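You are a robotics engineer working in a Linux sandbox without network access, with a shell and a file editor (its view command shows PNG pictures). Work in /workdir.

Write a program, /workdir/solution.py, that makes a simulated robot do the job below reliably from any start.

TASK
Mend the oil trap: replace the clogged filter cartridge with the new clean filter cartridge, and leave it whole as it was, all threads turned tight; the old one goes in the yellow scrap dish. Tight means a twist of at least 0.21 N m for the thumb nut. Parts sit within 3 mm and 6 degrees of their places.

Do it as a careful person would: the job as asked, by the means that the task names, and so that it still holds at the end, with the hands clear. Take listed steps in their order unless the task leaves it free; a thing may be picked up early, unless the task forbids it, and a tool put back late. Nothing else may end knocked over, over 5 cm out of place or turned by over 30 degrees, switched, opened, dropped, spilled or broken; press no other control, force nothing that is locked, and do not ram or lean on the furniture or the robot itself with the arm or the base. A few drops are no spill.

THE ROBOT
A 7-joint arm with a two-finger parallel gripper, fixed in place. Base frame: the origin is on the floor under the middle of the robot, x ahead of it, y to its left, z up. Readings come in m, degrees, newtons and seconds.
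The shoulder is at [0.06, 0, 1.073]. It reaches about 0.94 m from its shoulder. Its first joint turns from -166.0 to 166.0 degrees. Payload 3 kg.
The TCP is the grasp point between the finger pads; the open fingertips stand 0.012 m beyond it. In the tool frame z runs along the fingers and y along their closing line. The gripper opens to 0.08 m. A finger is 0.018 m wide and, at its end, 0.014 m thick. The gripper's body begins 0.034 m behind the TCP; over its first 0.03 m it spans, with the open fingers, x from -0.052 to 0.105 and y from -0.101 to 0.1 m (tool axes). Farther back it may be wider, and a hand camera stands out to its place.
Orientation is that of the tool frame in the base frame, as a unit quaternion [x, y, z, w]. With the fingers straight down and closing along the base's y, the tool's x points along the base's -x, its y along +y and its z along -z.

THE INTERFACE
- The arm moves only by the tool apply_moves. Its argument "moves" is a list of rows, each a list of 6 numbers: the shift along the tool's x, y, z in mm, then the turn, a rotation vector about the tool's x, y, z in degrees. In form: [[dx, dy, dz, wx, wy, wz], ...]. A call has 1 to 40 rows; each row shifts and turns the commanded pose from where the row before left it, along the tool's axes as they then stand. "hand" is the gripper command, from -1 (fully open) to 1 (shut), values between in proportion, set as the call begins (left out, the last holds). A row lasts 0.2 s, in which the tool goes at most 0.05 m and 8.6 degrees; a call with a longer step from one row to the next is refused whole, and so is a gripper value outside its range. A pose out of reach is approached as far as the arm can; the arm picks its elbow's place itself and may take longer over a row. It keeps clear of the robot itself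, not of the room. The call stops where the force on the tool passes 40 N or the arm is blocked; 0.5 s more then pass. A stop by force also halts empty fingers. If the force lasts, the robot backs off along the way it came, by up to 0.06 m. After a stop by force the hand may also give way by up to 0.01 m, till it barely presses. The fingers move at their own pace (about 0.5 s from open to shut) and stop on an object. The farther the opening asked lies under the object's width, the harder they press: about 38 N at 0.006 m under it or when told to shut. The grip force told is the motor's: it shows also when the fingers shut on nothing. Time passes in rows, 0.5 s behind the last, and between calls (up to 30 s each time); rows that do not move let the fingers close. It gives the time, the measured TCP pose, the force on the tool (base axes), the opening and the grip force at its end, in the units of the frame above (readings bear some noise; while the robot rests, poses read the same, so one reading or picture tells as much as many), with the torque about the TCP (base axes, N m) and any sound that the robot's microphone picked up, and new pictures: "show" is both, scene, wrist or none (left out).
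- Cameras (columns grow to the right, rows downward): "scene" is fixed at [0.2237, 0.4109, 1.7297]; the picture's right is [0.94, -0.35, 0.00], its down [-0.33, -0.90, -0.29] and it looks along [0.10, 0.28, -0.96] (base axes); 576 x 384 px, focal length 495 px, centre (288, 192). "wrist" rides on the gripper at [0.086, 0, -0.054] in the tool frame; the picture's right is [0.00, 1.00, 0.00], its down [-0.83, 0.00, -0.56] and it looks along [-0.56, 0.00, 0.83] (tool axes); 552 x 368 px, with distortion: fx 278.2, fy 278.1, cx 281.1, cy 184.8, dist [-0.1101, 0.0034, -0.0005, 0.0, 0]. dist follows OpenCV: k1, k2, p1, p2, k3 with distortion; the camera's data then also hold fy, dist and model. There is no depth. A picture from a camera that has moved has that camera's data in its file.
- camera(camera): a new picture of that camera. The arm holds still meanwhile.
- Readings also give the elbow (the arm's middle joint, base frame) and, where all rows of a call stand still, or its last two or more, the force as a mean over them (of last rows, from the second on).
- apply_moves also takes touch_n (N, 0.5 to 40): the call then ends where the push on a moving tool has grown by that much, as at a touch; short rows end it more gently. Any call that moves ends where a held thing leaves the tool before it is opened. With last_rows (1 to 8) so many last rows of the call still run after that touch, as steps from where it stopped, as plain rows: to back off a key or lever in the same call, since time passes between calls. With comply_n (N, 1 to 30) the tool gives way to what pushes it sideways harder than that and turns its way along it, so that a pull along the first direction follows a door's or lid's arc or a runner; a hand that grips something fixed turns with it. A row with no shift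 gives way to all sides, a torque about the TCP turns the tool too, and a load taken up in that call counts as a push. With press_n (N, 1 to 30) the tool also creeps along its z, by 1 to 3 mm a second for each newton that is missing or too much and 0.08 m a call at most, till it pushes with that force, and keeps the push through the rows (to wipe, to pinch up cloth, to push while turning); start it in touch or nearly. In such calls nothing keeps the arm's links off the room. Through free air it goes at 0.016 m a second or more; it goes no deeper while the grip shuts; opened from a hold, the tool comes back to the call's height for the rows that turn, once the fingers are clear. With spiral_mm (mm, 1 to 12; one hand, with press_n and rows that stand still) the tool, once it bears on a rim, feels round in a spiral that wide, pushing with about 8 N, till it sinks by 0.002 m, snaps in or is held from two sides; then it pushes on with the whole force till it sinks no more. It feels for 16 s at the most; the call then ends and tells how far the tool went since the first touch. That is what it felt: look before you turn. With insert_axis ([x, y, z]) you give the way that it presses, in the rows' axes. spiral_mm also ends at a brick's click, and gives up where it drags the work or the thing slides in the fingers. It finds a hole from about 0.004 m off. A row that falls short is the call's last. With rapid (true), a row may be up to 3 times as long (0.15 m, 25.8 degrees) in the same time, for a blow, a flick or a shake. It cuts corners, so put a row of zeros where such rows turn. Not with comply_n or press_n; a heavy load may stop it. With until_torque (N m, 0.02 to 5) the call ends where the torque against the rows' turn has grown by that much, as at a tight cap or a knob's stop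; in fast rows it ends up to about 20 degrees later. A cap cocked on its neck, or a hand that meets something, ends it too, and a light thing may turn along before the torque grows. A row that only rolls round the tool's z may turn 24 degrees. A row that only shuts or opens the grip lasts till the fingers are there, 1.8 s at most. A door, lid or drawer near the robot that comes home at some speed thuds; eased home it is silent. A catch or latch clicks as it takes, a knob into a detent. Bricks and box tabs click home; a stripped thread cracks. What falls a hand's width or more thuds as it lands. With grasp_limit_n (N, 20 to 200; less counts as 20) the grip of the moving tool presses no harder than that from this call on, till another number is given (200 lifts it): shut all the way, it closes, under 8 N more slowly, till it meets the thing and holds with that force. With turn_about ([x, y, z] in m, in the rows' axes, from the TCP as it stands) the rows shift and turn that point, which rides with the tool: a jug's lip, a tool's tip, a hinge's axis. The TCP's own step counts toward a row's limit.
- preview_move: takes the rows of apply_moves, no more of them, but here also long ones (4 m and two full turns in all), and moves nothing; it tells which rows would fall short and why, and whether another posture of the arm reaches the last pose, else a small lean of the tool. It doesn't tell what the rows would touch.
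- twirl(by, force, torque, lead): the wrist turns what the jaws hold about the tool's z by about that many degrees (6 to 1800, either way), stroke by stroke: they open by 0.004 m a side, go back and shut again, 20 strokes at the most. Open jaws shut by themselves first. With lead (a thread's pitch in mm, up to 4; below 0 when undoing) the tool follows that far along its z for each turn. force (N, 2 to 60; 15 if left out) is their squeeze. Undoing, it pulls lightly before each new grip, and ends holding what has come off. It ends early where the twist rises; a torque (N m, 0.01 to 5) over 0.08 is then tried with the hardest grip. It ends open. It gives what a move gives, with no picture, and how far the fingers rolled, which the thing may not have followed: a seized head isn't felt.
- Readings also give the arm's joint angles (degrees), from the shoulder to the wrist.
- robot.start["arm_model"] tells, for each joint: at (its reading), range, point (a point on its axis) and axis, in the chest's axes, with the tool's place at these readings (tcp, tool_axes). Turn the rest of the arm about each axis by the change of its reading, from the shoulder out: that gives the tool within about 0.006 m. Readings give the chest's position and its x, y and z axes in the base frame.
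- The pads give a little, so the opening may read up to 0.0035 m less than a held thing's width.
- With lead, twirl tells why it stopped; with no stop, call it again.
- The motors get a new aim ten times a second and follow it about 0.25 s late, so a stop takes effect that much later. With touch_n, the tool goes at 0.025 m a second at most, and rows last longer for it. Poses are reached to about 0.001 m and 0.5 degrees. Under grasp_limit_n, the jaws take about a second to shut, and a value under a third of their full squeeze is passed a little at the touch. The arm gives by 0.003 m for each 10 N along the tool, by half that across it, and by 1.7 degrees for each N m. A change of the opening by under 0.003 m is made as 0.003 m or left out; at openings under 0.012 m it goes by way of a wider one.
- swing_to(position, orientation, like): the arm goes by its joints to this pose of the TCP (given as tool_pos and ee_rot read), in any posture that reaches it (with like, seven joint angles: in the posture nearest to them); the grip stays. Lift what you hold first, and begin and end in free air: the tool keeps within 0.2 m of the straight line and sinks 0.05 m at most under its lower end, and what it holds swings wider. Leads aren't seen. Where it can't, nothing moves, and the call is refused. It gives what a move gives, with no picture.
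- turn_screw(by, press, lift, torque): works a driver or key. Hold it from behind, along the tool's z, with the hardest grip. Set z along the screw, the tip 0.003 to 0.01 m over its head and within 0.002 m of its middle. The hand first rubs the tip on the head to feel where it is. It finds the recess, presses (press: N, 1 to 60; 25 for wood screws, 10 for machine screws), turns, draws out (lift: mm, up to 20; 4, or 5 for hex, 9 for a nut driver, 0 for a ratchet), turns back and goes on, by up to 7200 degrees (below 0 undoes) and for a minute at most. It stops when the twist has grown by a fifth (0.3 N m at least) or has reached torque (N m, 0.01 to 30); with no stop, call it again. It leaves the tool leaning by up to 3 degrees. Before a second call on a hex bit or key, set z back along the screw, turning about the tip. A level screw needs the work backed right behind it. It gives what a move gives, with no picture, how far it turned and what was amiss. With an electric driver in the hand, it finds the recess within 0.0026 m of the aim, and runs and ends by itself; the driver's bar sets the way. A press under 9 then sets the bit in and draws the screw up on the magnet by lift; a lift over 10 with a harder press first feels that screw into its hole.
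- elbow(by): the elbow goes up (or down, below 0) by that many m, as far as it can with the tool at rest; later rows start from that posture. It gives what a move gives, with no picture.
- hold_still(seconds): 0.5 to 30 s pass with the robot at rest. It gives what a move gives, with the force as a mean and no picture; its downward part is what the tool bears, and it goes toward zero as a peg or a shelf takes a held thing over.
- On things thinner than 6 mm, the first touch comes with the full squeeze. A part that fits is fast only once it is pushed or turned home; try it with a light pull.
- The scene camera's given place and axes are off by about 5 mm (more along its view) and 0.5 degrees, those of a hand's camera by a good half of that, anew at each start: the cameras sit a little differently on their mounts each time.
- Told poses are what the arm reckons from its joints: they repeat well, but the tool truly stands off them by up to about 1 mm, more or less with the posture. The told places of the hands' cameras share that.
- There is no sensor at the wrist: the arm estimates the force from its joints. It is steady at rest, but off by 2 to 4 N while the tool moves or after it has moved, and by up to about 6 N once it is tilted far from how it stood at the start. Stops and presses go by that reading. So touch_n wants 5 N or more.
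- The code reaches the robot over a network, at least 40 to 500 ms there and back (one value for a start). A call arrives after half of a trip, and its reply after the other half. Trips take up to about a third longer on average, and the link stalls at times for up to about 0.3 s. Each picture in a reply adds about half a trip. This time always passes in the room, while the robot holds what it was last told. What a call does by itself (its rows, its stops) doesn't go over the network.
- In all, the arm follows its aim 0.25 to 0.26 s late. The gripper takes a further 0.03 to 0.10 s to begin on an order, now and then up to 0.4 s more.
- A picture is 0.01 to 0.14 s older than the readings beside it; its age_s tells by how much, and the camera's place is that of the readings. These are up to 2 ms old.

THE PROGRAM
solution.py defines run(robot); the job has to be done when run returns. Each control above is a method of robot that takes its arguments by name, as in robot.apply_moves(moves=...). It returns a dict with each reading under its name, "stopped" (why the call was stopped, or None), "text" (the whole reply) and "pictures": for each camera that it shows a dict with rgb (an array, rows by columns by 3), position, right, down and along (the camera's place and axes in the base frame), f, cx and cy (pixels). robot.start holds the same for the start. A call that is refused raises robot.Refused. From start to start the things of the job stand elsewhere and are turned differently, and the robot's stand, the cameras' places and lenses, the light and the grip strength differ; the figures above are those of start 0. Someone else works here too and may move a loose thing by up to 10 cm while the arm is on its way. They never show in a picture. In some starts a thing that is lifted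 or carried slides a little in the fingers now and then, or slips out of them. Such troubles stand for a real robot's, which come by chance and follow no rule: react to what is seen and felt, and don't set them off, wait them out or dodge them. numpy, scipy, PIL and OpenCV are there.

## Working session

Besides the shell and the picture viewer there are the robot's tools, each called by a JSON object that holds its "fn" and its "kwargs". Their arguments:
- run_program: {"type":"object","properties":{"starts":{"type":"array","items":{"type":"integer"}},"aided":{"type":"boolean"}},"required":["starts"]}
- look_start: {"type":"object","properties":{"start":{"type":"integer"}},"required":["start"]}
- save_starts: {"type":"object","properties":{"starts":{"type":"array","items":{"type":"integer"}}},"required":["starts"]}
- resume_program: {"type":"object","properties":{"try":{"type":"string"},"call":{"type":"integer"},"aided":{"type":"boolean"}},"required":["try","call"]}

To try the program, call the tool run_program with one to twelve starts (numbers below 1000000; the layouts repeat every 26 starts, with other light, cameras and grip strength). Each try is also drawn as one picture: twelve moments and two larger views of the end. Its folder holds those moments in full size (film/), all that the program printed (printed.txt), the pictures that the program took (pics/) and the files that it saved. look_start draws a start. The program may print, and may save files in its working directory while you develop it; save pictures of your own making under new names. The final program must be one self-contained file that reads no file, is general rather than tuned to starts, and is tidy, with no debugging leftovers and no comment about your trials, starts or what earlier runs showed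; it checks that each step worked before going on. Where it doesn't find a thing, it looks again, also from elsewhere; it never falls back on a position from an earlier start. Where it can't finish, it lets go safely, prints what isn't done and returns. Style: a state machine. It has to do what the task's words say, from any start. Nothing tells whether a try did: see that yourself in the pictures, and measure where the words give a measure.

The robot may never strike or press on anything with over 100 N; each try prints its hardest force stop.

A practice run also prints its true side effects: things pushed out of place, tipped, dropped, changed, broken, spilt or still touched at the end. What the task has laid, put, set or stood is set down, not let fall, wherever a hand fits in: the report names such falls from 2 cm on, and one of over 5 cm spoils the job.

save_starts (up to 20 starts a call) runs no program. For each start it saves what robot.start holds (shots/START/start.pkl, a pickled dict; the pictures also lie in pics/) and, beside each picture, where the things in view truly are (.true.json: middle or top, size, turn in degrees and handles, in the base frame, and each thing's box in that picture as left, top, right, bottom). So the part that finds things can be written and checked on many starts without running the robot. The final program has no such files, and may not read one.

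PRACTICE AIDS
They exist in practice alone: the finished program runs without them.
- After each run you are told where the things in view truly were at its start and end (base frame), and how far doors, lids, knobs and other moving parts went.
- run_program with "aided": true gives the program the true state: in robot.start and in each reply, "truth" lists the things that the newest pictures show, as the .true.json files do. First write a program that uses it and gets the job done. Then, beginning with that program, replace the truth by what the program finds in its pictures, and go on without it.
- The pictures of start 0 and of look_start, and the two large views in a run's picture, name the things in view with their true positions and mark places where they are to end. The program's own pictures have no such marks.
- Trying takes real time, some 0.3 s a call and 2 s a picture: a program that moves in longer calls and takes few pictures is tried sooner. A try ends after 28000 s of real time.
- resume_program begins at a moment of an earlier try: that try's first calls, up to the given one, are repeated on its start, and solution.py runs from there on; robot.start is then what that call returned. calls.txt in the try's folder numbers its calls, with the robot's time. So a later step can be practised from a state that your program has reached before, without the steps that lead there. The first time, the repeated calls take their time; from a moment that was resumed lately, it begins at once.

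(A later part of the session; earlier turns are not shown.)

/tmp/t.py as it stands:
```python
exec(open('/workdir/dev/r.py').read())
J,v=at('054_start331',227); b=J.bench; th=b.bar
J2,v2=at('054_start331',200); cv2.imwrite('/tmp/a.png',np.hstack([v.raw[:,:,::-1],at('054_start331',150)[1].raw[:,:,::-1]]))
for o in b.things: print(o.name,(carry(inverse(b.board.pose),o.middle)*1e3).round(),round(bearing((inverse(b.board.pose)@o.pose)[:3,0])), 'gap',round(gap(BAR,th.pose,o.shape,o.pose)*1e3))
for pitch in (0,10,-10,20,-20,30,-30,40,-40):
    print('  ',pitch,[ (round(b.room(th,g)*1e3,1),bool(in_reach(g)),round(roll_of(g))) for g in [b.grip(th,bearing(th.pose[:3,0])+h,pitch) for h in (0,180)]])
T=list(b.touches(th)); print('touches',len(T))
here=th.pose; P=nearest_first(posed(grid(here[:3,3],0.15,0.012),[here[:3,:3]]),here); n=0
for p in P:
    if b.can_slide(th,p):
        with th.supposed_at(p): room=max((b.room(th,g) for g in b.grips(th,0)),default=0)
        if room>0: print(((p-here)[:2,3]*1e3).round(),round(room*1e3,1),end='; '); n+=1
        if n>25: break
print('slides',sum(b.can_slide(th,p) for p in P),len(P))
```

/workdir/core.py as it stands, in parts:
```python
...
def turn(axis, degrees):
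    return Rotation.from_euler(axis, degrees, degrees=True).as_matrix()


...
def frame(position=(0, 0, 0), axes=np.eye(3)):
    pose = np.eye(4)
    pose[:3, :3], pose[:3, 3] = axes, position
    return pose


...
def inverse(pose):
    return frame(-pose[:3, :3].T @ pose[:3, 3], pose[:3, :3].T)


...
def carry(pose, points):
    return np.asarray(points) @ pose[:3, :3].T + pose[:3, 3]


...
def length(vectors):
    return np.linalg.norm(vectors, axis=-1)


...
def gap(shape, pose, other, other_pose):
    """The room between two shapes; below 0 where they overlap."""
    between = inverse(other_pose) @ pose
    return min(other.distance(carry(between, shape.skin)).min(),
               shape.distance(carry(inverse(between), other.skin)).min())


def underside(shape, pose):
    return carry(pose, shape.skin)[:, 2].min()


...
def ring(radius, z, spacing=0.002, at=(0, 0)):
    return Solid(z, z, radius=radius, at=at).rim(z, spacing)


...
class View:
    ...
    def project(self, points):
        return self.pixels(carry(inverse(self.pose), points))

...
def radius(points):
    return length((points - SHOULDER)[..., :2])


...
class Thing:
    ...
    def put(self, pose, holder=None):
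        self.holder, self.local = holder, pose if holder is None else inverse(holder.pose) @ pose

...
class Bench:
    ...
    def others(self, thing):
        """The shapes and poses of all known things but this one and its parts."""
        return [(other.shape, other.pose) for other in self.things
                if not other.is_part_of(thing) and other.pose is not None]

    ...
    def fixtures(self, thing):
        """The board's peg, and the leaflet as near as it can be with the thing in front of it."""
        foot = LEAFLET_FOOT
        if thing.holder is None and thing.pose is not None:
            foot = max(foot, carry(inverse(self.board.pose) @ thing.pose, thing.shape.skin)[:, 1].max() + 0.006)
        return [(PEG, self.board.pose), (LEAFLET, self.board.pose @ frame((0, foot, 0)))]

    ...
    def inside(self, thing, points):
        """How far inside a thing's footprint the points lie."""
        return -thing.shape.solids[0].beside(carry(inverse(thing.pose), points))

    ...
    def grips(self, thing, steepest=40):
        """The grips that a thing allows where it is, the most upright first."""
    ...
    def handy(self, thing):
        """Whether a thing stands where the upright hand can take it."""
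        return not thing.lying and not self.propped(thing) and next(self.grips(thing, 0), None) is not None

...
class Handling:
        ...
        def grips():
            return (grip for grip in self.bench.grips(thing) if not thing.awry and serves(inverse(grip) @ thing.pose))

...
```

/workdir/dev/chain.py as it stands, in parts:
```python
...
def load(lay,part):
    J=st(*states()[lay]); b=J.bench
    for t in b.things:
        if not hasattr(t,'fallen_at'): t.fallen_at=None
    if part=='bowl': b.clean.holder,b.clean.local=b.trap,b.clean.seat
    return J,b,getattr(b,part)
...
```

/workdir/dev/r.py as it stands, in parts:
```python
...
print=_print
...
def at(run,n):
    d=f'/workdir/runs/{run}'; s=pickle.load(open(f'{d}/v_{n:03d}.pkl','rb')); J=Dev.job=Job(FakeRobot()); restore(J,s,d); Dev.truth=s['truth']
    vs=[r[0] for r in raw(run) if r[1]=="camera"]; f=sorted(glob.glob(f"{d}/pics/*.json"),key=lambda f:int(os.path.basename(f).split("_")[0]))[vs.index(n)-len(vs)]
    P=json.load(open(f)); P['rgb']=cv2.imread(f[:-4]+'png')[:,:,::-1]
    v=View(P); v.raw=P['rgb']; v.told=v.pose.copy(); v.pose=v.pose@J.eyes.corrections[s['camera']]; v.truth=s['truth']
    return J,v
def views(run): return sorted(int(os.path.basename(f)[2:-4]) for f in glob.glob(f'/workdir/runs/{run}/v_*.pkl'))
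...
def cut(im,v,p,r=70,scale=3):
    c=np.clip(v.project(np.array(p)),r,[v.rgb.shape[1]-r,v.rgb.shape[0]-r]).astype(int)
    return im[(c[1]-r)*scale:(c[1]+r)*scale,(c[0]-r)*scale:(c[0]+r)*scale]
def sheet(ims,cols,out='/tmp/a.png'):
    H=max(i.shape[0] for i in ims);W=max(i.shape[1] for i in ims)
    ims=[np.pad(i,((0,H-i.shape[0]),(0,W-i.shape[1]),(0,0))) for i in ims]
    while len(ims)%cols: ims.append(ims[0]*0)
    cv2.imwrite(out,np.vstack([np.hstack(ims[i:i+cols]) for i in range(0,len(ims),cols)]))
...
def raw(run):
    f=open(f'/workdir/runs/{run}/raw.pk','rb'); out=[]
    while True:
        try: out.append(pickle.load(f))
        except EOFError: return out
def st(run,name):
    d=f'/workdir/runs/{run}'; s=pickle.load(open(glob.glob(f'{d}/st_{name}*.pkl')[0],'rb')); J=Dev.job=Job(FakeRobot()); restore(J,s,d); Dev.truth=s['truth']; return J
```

View /tmp/a.png

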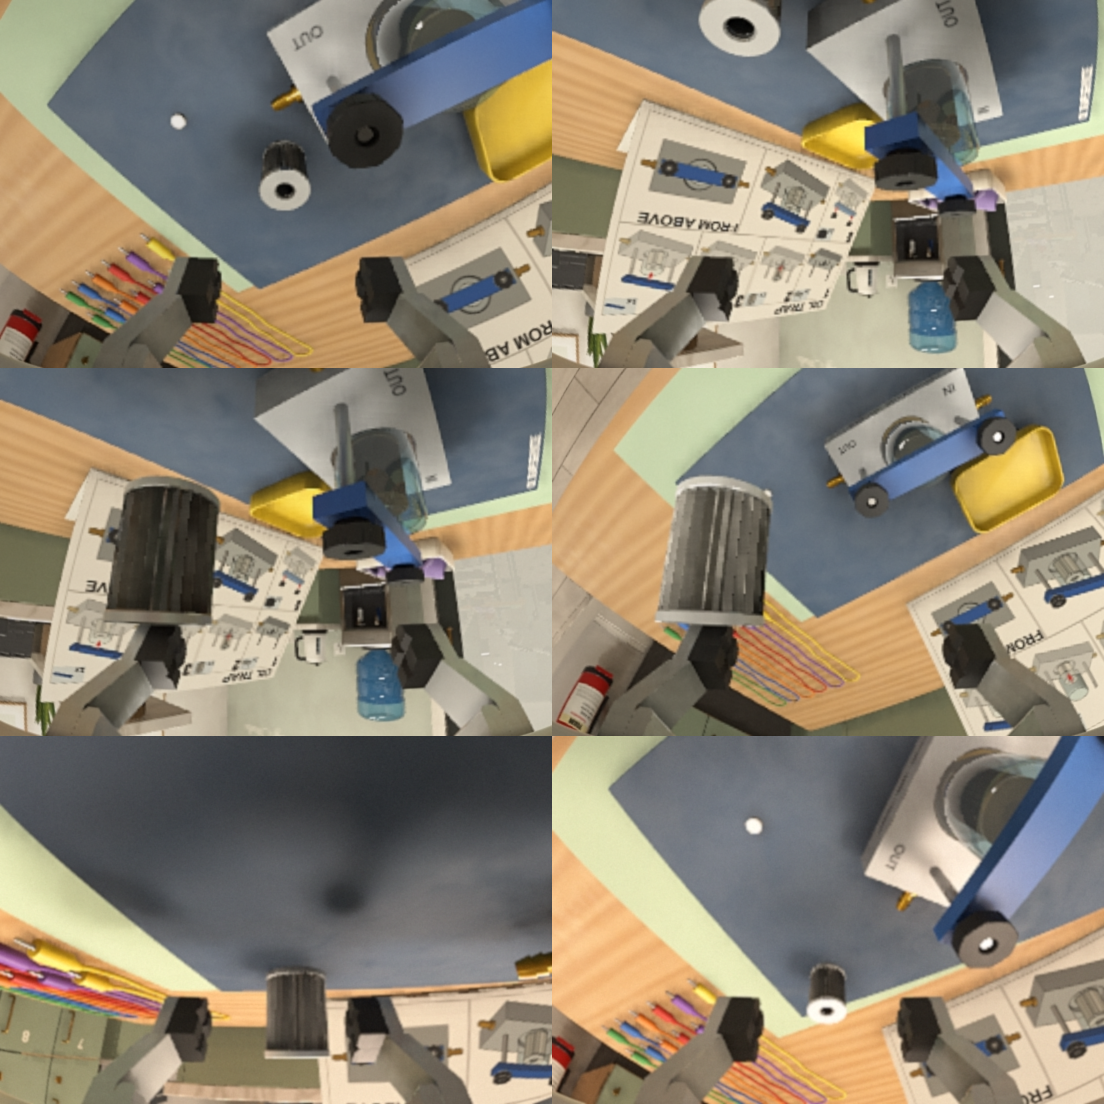

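```bash
cd /workdir && grep -l "'press_n': 7" runs/*/log.txt | while read f; do echo "== $f"; grep -A4 "'press_n': 7" $f | sed 's/  */ /g' | grep -v "touch_n" | cut -c1-210 | head -6; done; cat dev/mc.py; cat dev/chain5.py; sed -n 1,60p dev/chain.py
```

```text
== runs/039_start29/log.txt
[202 381] . apply 18 [17.1 67.9 -0.1 0. 0. 0. ] {'press_n': 7, 'insert_axis': [-0.0, -0.0, 1.0]} -> [230.8 399.9 743.9] F [1.3, 0.8, 6.6] w 0.0 []
[203 387] !! TRUE clamp bar at rest [ 1.1 3. -0. -0. ] [0.232, 0.401, 0.726] 0 -1.0
[204 388] . apply 1 [0. 0. 0. 0. 0. 0.] {'hand': 0.0, 'grasp_limit_n': 200} -> [230.6 399.6 879. ] F [-0.7, -0.4, -0.1] w 0.04 []
[205 388] spot clamp bar 1.02 [1.02] err [ 0. -0.6 0. ] tilt 0.0/0 dyaw 0.4 (0.0s)
== runs/040_start46/log.txt
[301 593] . apply 7 [-12.6 23.7 -0.2 0. 0. 0. ] {'press_n': 7, 'insert_axis': [-0.0, -0.0, 1.0]} -> [300.4 719.3 754.8] F [2.5, -0.9, 7.6] w 0.08 []
[302 600] !! TRUE first thumb nut at rest [ 9.9 -2.1 -0.5 0. ] [0.355, 0.719, 0.735] 0 -4.0
[303 600] spot first thumb nut 1.23 [0.22, 1.23] err [-0.4 -0.2 0.5] tilt 0.0/0 yaw -4.0 (0.1s)
[304 601] . apply 1 [0. 0. 0. 0. 0. 0.] {'hand': -0.05, 'grasp_limit_n': 200} -> [299.1 718.7 877. ] F [-0.5, 0.1, 1.7] w 0.042 []
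== runs/048_start302/log.txt
[202 387] . apply 9 [ 29.7 -16.4 0. -0. -0. -0. ] {'press_n': 7, 'insert_axis': [-0.0, -0.0, 1.0]} -> [475.1 611.9 751.8] F [-3.0, 1.0, 9.3] w 0.0798 []
[203 393] !! TRUE clamp bar at rest [-18.9 19.3 -0. 0. ] [0.411, 0.617, 0.734] 0 -57.0
[205 394] spot clamp bar 1.00 [0.02, 0.64, 1.0] err [-0.7 0.7 0. ] tilt 0.0/0 dyaw -0.7 (0.8s)
== runs/049_start318/log.txt
[184 390] . apply 8 [ 26.1 -14.9 0.1 -0. 0. 0. ] {'press_n': 7, 'insert_axis': [-0.0, -0.0, 1.0]} -> [271.5 585.1 776.3] F [-6.1, 2.8, 7.8] w 0.0795 []
[185 395] !! TRUE clogged cartridge at rest [-4.2 -0.4 -0.9 0. ] [0.309, 0.608, 0.746] 90 60.0
[187 396] spot clogged cartridge 1.04 [0.68, 1.04] err [0.5 0.5 0.9] tilt 90.0/90 (0.4s)
== runs/068_start402/log.txt
[415 888] . apply 11 [ 34.9 -25.6 0. 0. -0. 0. ] {'press_n': 7, 'insert_axis': [-0.0, -0.0, 1.0]} -> [648.3 71.9 747.1] F [-0.6, -1.0, 1.9] w 0.0796 []
[416 894] !! TRUE first thumb nut at rest [34.1 22. 2.9 9.5] [0.689, 0.136, 0.74] 43 -109.0
[417 894] spot first thumb nut 0.62 [0.0, 0.03, 0.62] err [-2.9 2. -4.5] tilt 0.0/43 yaw -109.0 (0.6s)
[418 903] !! TRUE first thumb nut at rest [ 2.9 -2. 4.5 43. ] [0.689, 0.136, 0.74] 43 -109.0
--
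[424 915] . apply 7 [23.8 3.1 -0.2 0. -0. 0. ] {'press_n': 7, 'insert_axis': [-0.0, -0.0, 1.0]} -> [669.8 89.3 767.5] F [-1.2, -3.5, 6.3] w 0.0794 []
== runs/068_start403/log.txt
[359 811] . apply 7 [ 6.5 -26. 0. 0. 0. 0. ] {'press_n': 7, 'insert_axis': [-0.0, -0.0, 1.0]} -> [513.5 521.5 752.5] F [-5.0, 0.8, 7.9] w 0.0794 []
[360 817] !! TRUE clamp bar at rest [-6.1 4.1 0. -0. ] [0.493, 0.532, 0.734] 0 -4.0
[361 817] spot clamp bar 1.01 [0.31, 1.01] err [-0. 0.2 0. ] tilt 0.0/0 dyaw -0.3 (0.4s)
[362 820] . apply 1 [0. 0. 0. 0. 0. 0.] {'hand': 0.0, 'grasp_limit_n': 200} -> [514.8 520.5 876.5] F [-1.3, -0.5, 0.8] w 0.0397 []
== runs/068_start404/log.txt
[297 606] . apply 9 [ 31.9 -11.7 0.1 0. 0. -0. ] {'press_n': 7, 'insert_axis': [-0.0, -0.0, 1.0]} -> [276.9 600.9 751.5] F [-2.2, 1.9, 5.2] w 0.0798 []
[298 612] !! TRUE clamp bar at rest [-6.7 8. 0. -0. ] [0.313, 0.627, 0.734] 0 1.0
[299 612] spot clamp bar 1.00 [0.21, 1.0] err [-0.6 0.2 0. ] tilt 0.0/0 dyaw -0.2 (0.5s)
[300 615] . apply 1 [0. 0. 0. 0. 0. 0.] {'hand': 0.0, 'grasp_limit_n': 200} -> [277. 599.3 878. ] F [1.7, -0.4, -0.9] w 0.04 []
== runs/068_start406/log.txt
[274 546] . apply 6 [19.1 10.9 -0.1 -0. -0. -0. ] {'press_n': 7, 'insert_axis': [-0.0, -0.0, 1.0]} -> [220.7 756.6 802.4] F [-2.6, 4.1, 11.1] w 0.08 []
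[275 550] !! TRUE bowl at rest [-0.7 21.1 -1. -2. ] [0.259, 0.8, 0.756] 88 3.0
[277 552] spot bowl 1.72 [0.55, 1.72] err [-0.7 2.9 1. ] tilt 90.0/88 (1.2s)
--
[302 595] . apply 6 [19.1 10.9 0. 0. 0. -0. ] {'press_n': 7, 'insert_axis': [-0.0, -0.0, 1.0]} -> [220.6 757.9 803.3] F [-2.0, 6.0, 11.8] w 0.08 []
[303 599] !! TRUE bowl at rest [-0.7 24.4 -1. -2. ] [0.259, 0.804, 0.756] 88 3.0
== runs/074_start417/log.txt
[244 545] . apply 11 [-36.4 20.9 0. 0. 0. 0. ] {'press_n': 7, 'insert_axis': [-0.0, -0.0, 1.0]} -> [549.1 353.4 807. ] F [-0.2, -1.8, 10.9] w 0.0801 []
[245 549] !! TRUE bowl at rest [ 8.7 -41.5 0. -0. ] [0.601, 0.298, 0.757] 90 -166.0
[246 549] spot bowl 1.31 [0.17, 0.29, 1.31] err [ 0.4 1.4 -0. ] tilt 90.0/90 (2.9s)
[247 554] . apply 1 [0. 0. 0. 0. 0. 0.] {'hand': -1, 'grasp_limit_n': 200} -> [549. 352. 875.4] F [1.0, 0.3, -1.6] w 0.0801 []
--
[254 568] . apply 11 [-36.3 21.1 -0.2 0. 0. 0. ] {'press_n': 7, 'insert_axis': [-0.0, -0.0, 1.0]} -> [547.5 355. 805.1] F [0.6, -3.0, 9.3] w 0.0801 []
== runs/077_start312/log.txt
[45 144] . apply 24 [-72.1 0. -60.3 0. 0. 0. ] {'press_n': 7, 'insert_axis': [-0.64, -0.0, 0.77]} -> [610.2 562. 735.3] F [9.6, 0.3, 9.4] w 0.0801 []
[46 150] !! TRUE clean cartridge at rest [125.6 12.8 0.5 0. ] [0.732, 0.622, 0.739] 90 87.0
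[48 157] . apply 22 [-39.3 22.5 -18.3 -44.3 -40.7 119.3] {} -> [585.8 586.6 890.4] F [-1.0, 1.0, -1.7] w 0.0801 []
"saves the bench states in which a parked thing has been displaced at random: dev/mc_<half>.pk"
import sys; sys.path.insert(0,'/workdir/dev')
from t import *
class Hand: pose=frame((0,0,2.)); width=0.08
half=int(sys.argv[1]); rng=np.random.default_rng(half); N=14; cases=[]; mats={}
for s in range(half,26,2):
    v=shot(s); b=Bench(); H=Hand(); e=Eyes(None,H,b)
    ok=[e.find_board(v)]+[e.spot(v,th,b.board.middle,0.4) for th in (b.trap,b.dish,b.clean)]
    t=truth(v,'oil trap base')[0]; e.align_scene(np.r_[t['centre'][:2]-b.trap.pose[:2,3],0]); b.trap.put(upright(*t['centre'][:2],BOARD_TOP,bearing(b.trap.pose[:3,0]))); mats[s]=v.pose
    def pick(th,g): H.pose=g; th.put(th.pose,H)
    def park(th,lying=False): th.put(next(b.parking(th,lying)))
    def moved(th):
        P=th.pose
        for k in range(N):
            for _ in range(50):
                q=frame(rng.uniform(.04,.1)*turn('z',rng.uniform(0,360))[:,0])@P@upright(0,0,0,rng.uniform(-5,5)); sk=carry(q,th.shape.skin); d=b.inside(b.board,sk)
                if (d.min()>0 if P[2,3]>.724 else d.max()<0 and d.min()>-.09) and all(gap(th.shape,q,*o)>0.004 for o in b.others(th)+b.fixtures(th)): break
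            else: continue
            th.put(q); cases.append((s,th.name,{t.name:(t.holder is not None,t.local) for t in b.things+[b.board]}))
        th.put(P)
    if b.clean.lying:
        if not b.standing_grips(b.clean): pick(b.clean,next(b.grips(b.clean))); park(b.clean,True)
        pick(b.clean,b.standing_grips(b.clean)[0]); park(b.clean)
    if not b.handy(b.clean): moved(b.clean); pick(b.clean,next(b.grips(b.clean))); park(b.clean)
    if b.stud_reach(b.trap.pose)>0.797: b.trap.put(b.trap_place())
    for th in (*b.nuts,b.bar,b.bowl):
        pick(th,next(b.grips(th)) if th.shape is not NUT else b.grip(th,azimuth(th.middle)+45,0)); park(th)
    b.clogged.put(b.dish_places()[0])
    for th in (b.clean,b.bowl,b.bar,*b.nuts[::-1]): moved(th); th.holder,th.local=b.trap,th.seat
pickle.dump((cases,mats),open(f'/workdir/dev/mc_{half}.pk','wb'))
"planner-level: far cartridge slips while it is lifted. chain5.py n inward(mm,..) layouts"
__name__='x'
exec(open('/workdir/dev/chain.py').read())
Mock.travel=lambda s,g:None; Mock.look_again=lambda s,t:None
fs=sorted(f for f in glob.glob('/workdir/runs/0[6-9]*/st_*_READY_CARTRIDGE.pkl') if f==min(glob.glob(os.path.dirname(f)+'/st_*_READY_CARTRIDGE.pkl')))
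by={int(f.split('/')[-2].split('start')[1])%26:f for f in fs if f.split('/')[-2][:3]!='060'}
def ld(f):
    J=st(f.split('/')[-2],os.path.basename(f)[3:-4])
    for t in J.bench.things:
        if not hasattr(t,'fallen_at'): t.fallen_at=None
    return J
def toppled(b,origin,rng):
    while True:
        R=turn('z',rng.uniform(0,360))@LYING
        c=origin+R[:,2]*rng.normal(0.042,0.008)+R[:,0]*rng.normal(0,0.015); c[2]=b.floor(c)+CLEAN.span
        q=frame(c,R)@frame(-CLEAN.middle)
        if not any(gap(CLEAN,q,*o)<-0.001 for o in b.others(b.clean)+[(BOARD,b.board.pose)]+b.fixtures(b.trap)): return q
for lay in list(map(int,sys.argv[3:])) or sorted(by):
    J=ld(by[lay]); b=J.bench
    if b.handy(b.clean): continue
    print(lay,by[lay].split('/')[-2],'r %.3f'%radius(b.clean.middle),'lying'*int(b.clean.lying),flush=True)
    for inward in map(int,sys.argv[2].split(',')):
        rng=np.random.default_rng(1); out={}; t0=time.time()
        for i in range(int(sys.argv[1])):
            J=ld(by[lay]); b=J.bench; H=J.handling; H.__class__=Mock; H.line=''
            o=b.clean.middle-inward/1000*turn('z',azimuth(b.clean.middle))[:,0]
            q=toppled(b,o,rng); b.clean.put(q); b.clean.fallen_at=frame(o); r0=radius(b.clean.middle)
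            try: J.ready_cartridge(); r='ok'
            except Trouble as e: r=str(e)[:12]
            out.setdefault(('d' if 'd' in H.line else '')+r,[]).append('%.0f/%.0f'%(r0*1e3,abs(wrap(bearing(q[:3,2])-azimuth(q[:3,3])))))
        print('   ',inward,{k:len(v) if k=='ok' else ' '.join(v) for k,v in out.items()},'%.0fs'%(time.time()-t0),flush=True)
"planner-level MC of the whole recovery chain: chain.py part n layouts.."
exec(open('/workdir/dev/r.py').read())
def states(name='FIT_CLEAN'):
    out={}
    for f in sorted(glob.glob(f'/workdir/runs/0[4-7]*/st_*_{name}.pkl'),reverse=True):
        run=f.split('/')[-2]
        if glob.glob(f'/workdir/runs/{run}/st_*RECOVER.pkl') and not run.startswith('070_start312'):
            if min(glob.glob(f'/workdir/runs/{run}/st_*RECOVER.pkl'))<f: continue
        f=min(glob.glob(f'/workdir/runs/{run}/st_*_{name}.pkl'))
        out.setdefault(int(run.split('start')[1])%26,(run,os.path.basename(f)[3:-4]))
    return out
class Mock(Handling):
    line=''
    def pick(self,thing,grips=None):
        if self.held is thing: return
        g=next(iter((grips or (lambda:self.bench.grips(thing)))()),None)
        if g is None: raise Trouble('X')
        self.arm.pose=g; thing.put(thing.pose,self.arm)
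        if not thing.awry: thing.fallen_at=None
        self.arm.pose=self.hover(g)
    def set_down(self,thing,goals,target=None):
        ways=((goal,tool) for goal in goals() for tool in self.bench.holds(thing,thing.local,goal,roll_of(self.arm.pose))[:1])
        goal,tool=next(ways,(None,None))
        if goal is None: raise Trouble('P')
        self.line+='%d>'%round(lean(goal)); p=thing.shape.levelled(goal); thing.put(p); thing.put(raised(p,self.bench.floor(thing.middle)-underside(thing.shape,p)))
    def seek(self,thing): pass
    def drag(self,thing):
        w=self.bench.way_out(thing)
        if w is None: raise Trouble('R' if radius(thing.middle)>0.8 else 'X')
        thing.put(w[1]); self.line+='d>'
    def tip_over(self,thing):
        thing.put(self.bench.push_over(thing)[2]); self.line+='t>'
def trial(J,th,pose):
    b,H=J.bench,J.handling; H.__class__=Mock; H.line=''
    saved=[(t,t.holder,t.local,t.fallen_at) for t in b.things]; tool=H.arm.pose
    th.put(pose); th.fallen_at=pose
    try: H.fetch(th,b.dish_places if th is b.clogged else lambda:[b.trap.pose@th.seat]); r='ok'
    except Trouble as e: r=str(e)
    for t,h,l,f in saved: t.holder,t.local,t.fallen_at=h,l,f
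    H.arm.pose=tool
    return H.line,r
def fallen_pose(b,th,origin,rng,spread=0.05):
    sh=th.shape
    while True:
        c=origin[:3,3]+rng.exponential(spread)*turn('z',rng.uniform(0,360))[:,0]; c[2]=b.floor(c)+sh.span
        q=frame(c,turn('z',rng.uniform(0,360))@LYING)@frame(-sh.middle)
        if any(gap(sh,q,*o)<-0.001 for o in b.others(th)+[(BOARD,b.board.pose)]+b.fixtures(b.trap)) or SURROUNDINGS.beside(carry(inverse(b.board.pose),c))>0: continue
        return q
def load(lay,part):
    J=st(*states()[lay]); b=J.bench
    for t in b.things:
        if not hasattr(t,'fallen_at'): t.fallen_at=None
    if part=='bowl': b.clean.holder,b.clean.local=b.trap,b.clean.seat
    return J,b,getattr(b,part)
if __name__=='__main__':
    part,n=sys.argv[1],int(sys.argv[2]); stats={}
    for lay in (list(map(int,sys.argv[3:])) or sorted(states())):
        J,b,th=load(lay,part); rng=np.random.default_rng(lay); out=[]; t0=time.time()
        for i in range(n):
            l,r=trial(J,th,fallen_pose(b,th,th.pose,rng)); out.append(l+r); stats[r]=stats.get(r,0)+1
```

```bash
cd /workdir && cat > dev/chain6.py <<'E'
"planner-level: the standing cartridge is moved by someone. chain6.py STATE n"
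__name__='x'
exec(open('/workdir/dev/chain.py').read())
def firsts(name):
    fs=sorted(f for f in glob.glob(f'/workdir/runs/0[6-9]*/st_*_{name}.pkl') if f==min(glob.glob(os.path.dirname(f)+f'/st_*_{name}.pkl')) and not any(r<f for r in glob.glob(os.path.dirname(f)+'/st_*RECOVER.pkl')) and os.path.exists(os.path.dirname(f)+'/st_000_SURVEY.pkl'))
    return {int(f.split('/')[-2].split('start')[1])%26:f for f in fs if f.split('/')[-2][:3]!='060'}
def ld(f): return st(f.split('/')[-2],os.path.basename(f)[3:-4])
def moved(b,th,P,rng):
    for _ in range(200):
        q=frame(rng.uniform(.03,.1)*turn('z',rng.uniform(0,360))[:,0])@P; d=b.inside(b.board,carry(q,th.shape.skin))
        if (d.min()>0 if underside(th.shape,P)>.724 else d.max()<0 and d.min()>-.09) and all(gap(th.shape,q,*o)>0.004 for o in b.others(th)+b.fixtures(b.trap)): return q
    return P
if sys.argv[0].endswith('chain6.py'):
  by=firsts(sys.argv[1]); tot={}
  for lay in sorted(by):
    J=ld(by[lay]); b=J.bench; th=b.clean; P=th.pose; rng=np.random.default_rng(lay); out={}
    if sys.argv[1]=='READY_CARTRIDGE' and b.handy(th): continue
    r0=radius(th.middle); ly=th.lying
    for i in range(int(sys.argv[2])):
        th.put(moved(b,th,P,rng))
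        if next(b.grips(th),None) is not None: k='ok'
        elif next(b.grips(th,60),None) is not None: k='steep'
        else:
            T=b.trap.pose; b.trap.put(frame((5,5,0))); k='trap' if next(b.grips(th,60),None) is not None else 'far' if radius(th.middle)>0.87 else 'other'; b.trap.put(T)
        out.setdefault(k,[]).append(int(radius(th.middle)*1e3)); tot[k]=tot.get(k,0)+1
    print(lay,'%.3f'%r0,'lying'*int(ly),{k:len(v) if k=='ok' else sorted(v) for k,v in out.items()},flush=True)
  print(tot)
E
python3 dev/chain6.py READY_CARTRIDGE 20 > /tmp/c6a.txt & python3 dev/chain6.py FIT_CLEAN 20 > /tmp/c6b.txt; wait; cat /tmp/c6a.txt; grep -v "{'ok': 20}" /tmp/c6b.txt
```

```text
0 0.816 lying {'ok': 13, 'far': [870, 885, 887, 895], 'other': [854, 866, 869]}
2 0.870  {'far': [902, 903, 905, 926, 939, 949], 'ok': 12, 'trap': [860, 876]}
4 0.836  {'ok': 16, 'trap': [860], 'steep': [884], 'far': [894, 899]}
7 0.839  {'ok': 12, 'far': [894, 914, 916, 927], 'trap': [812, 829, 876, 884]}
11 0.868  {'ok': 15, 'far': [888, 889, 911], 'trap': [883, 885]}
18 0.800  {'ok': 20}
19 0.860  {'ok': 14, 'trap': [826, 848, 851], 'far': [890, 891, 925]}
22 0.876  {'far': [901, 927, 930, 931, 933], 'ok': 8, 'steep': [885], 'trap': [811, 834, 839, 852, 868, 869]}
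{'ok': 110, 'far': 27, 'other': 3, 'trap': 18, 'steep': 2}
5 0.734  {'ok': 18, 'trap': [814, 828]}
{'ok': 518, 'trap': 2}
```

```bash
cd /workdir; cat > /tmp/v.py <<'E'
import sys; sys.path.insert(0,"/workdir/dev")
from r import *
C=[]
for d in sorted(glob.glob('/workdir/runs/08[469]*')):
    run=os.path.basename(d)
    for n in views(run):
        s=pickle.load(open(f'{d}/v_{n:03d}.pkl','rb'))
        if s['camera']!='wrist' or n<14: continue
        peg=carry(s['things']['board']['local'],(0.162,-0.07,0.003)); T=s['arm']['pose']
        p=carry(inverse(T),peg)-(0.086,0,-0.054); al=p@(-0.56,0,0.83)/length(p)
        if al>0.8: C.append((length(p),run,n,peg))
C.sort(key=lambda c:c[0]); ims=[]
for dist,run,n,peg in C[:12]:
    J,v=at(run,n); im=cv2.resize(v.raw[:,:,::-1].copy(),None,fx=4,fy=4,interpolation=cv2.INTER_CUBIC)
    for z in (-0.003,0.003):
        for p in v.project(peg+ring(0.006,z,0.002)[0]): cv2.circle(im,tuple(int(c) for c in (p+.5)*4),1,(0,0,255),-1)
    im=cut(im,v,peg,40,4).copy(); cv2.putText(im,f'{run[-3:]} {dist:.3f}',(5,20),0,0.6,(0,0,255),2); ims.append(im)
sheet(ims,4)
E
python3 /tmp/v.py; python3 - <<'E'
import json,glob
t=json.load(open(glob.glob('/workdir/shots/0/pics/*scene*.true.json')[0]))
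t=t if isinstance(t,list) else t.get('things',t)
for x in t:
    if 'board' in x['name']: print(x)
E
```

```text
(no output)
```

View /tmp/a.png

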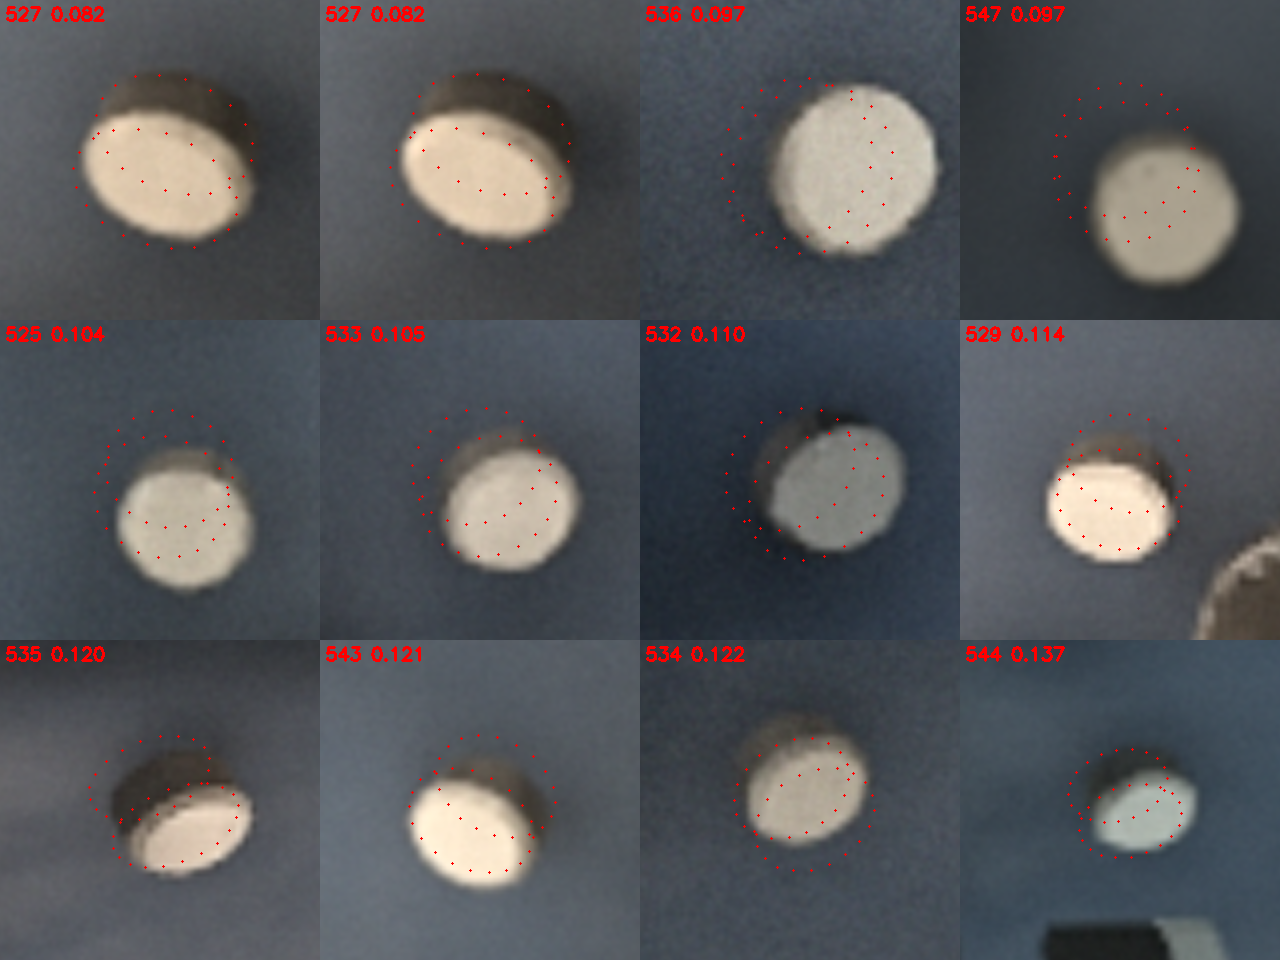

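```bash
cd /workdir && wc -l src/*.py && diff -r src /tmp/src_089 && echo same
```

```text
   223 src/a_geom.py
   147 src/b_parts.py
   173 src/c_view.py
   146 src/d_find.py
   198 src/e_arm.py
   442 src/f_bench.py
   270 src/g_eyes.py
   374 src/h_hand.py
   123 src/i_nuts.py
   252 src/j_job.py
  2348 total
same
```

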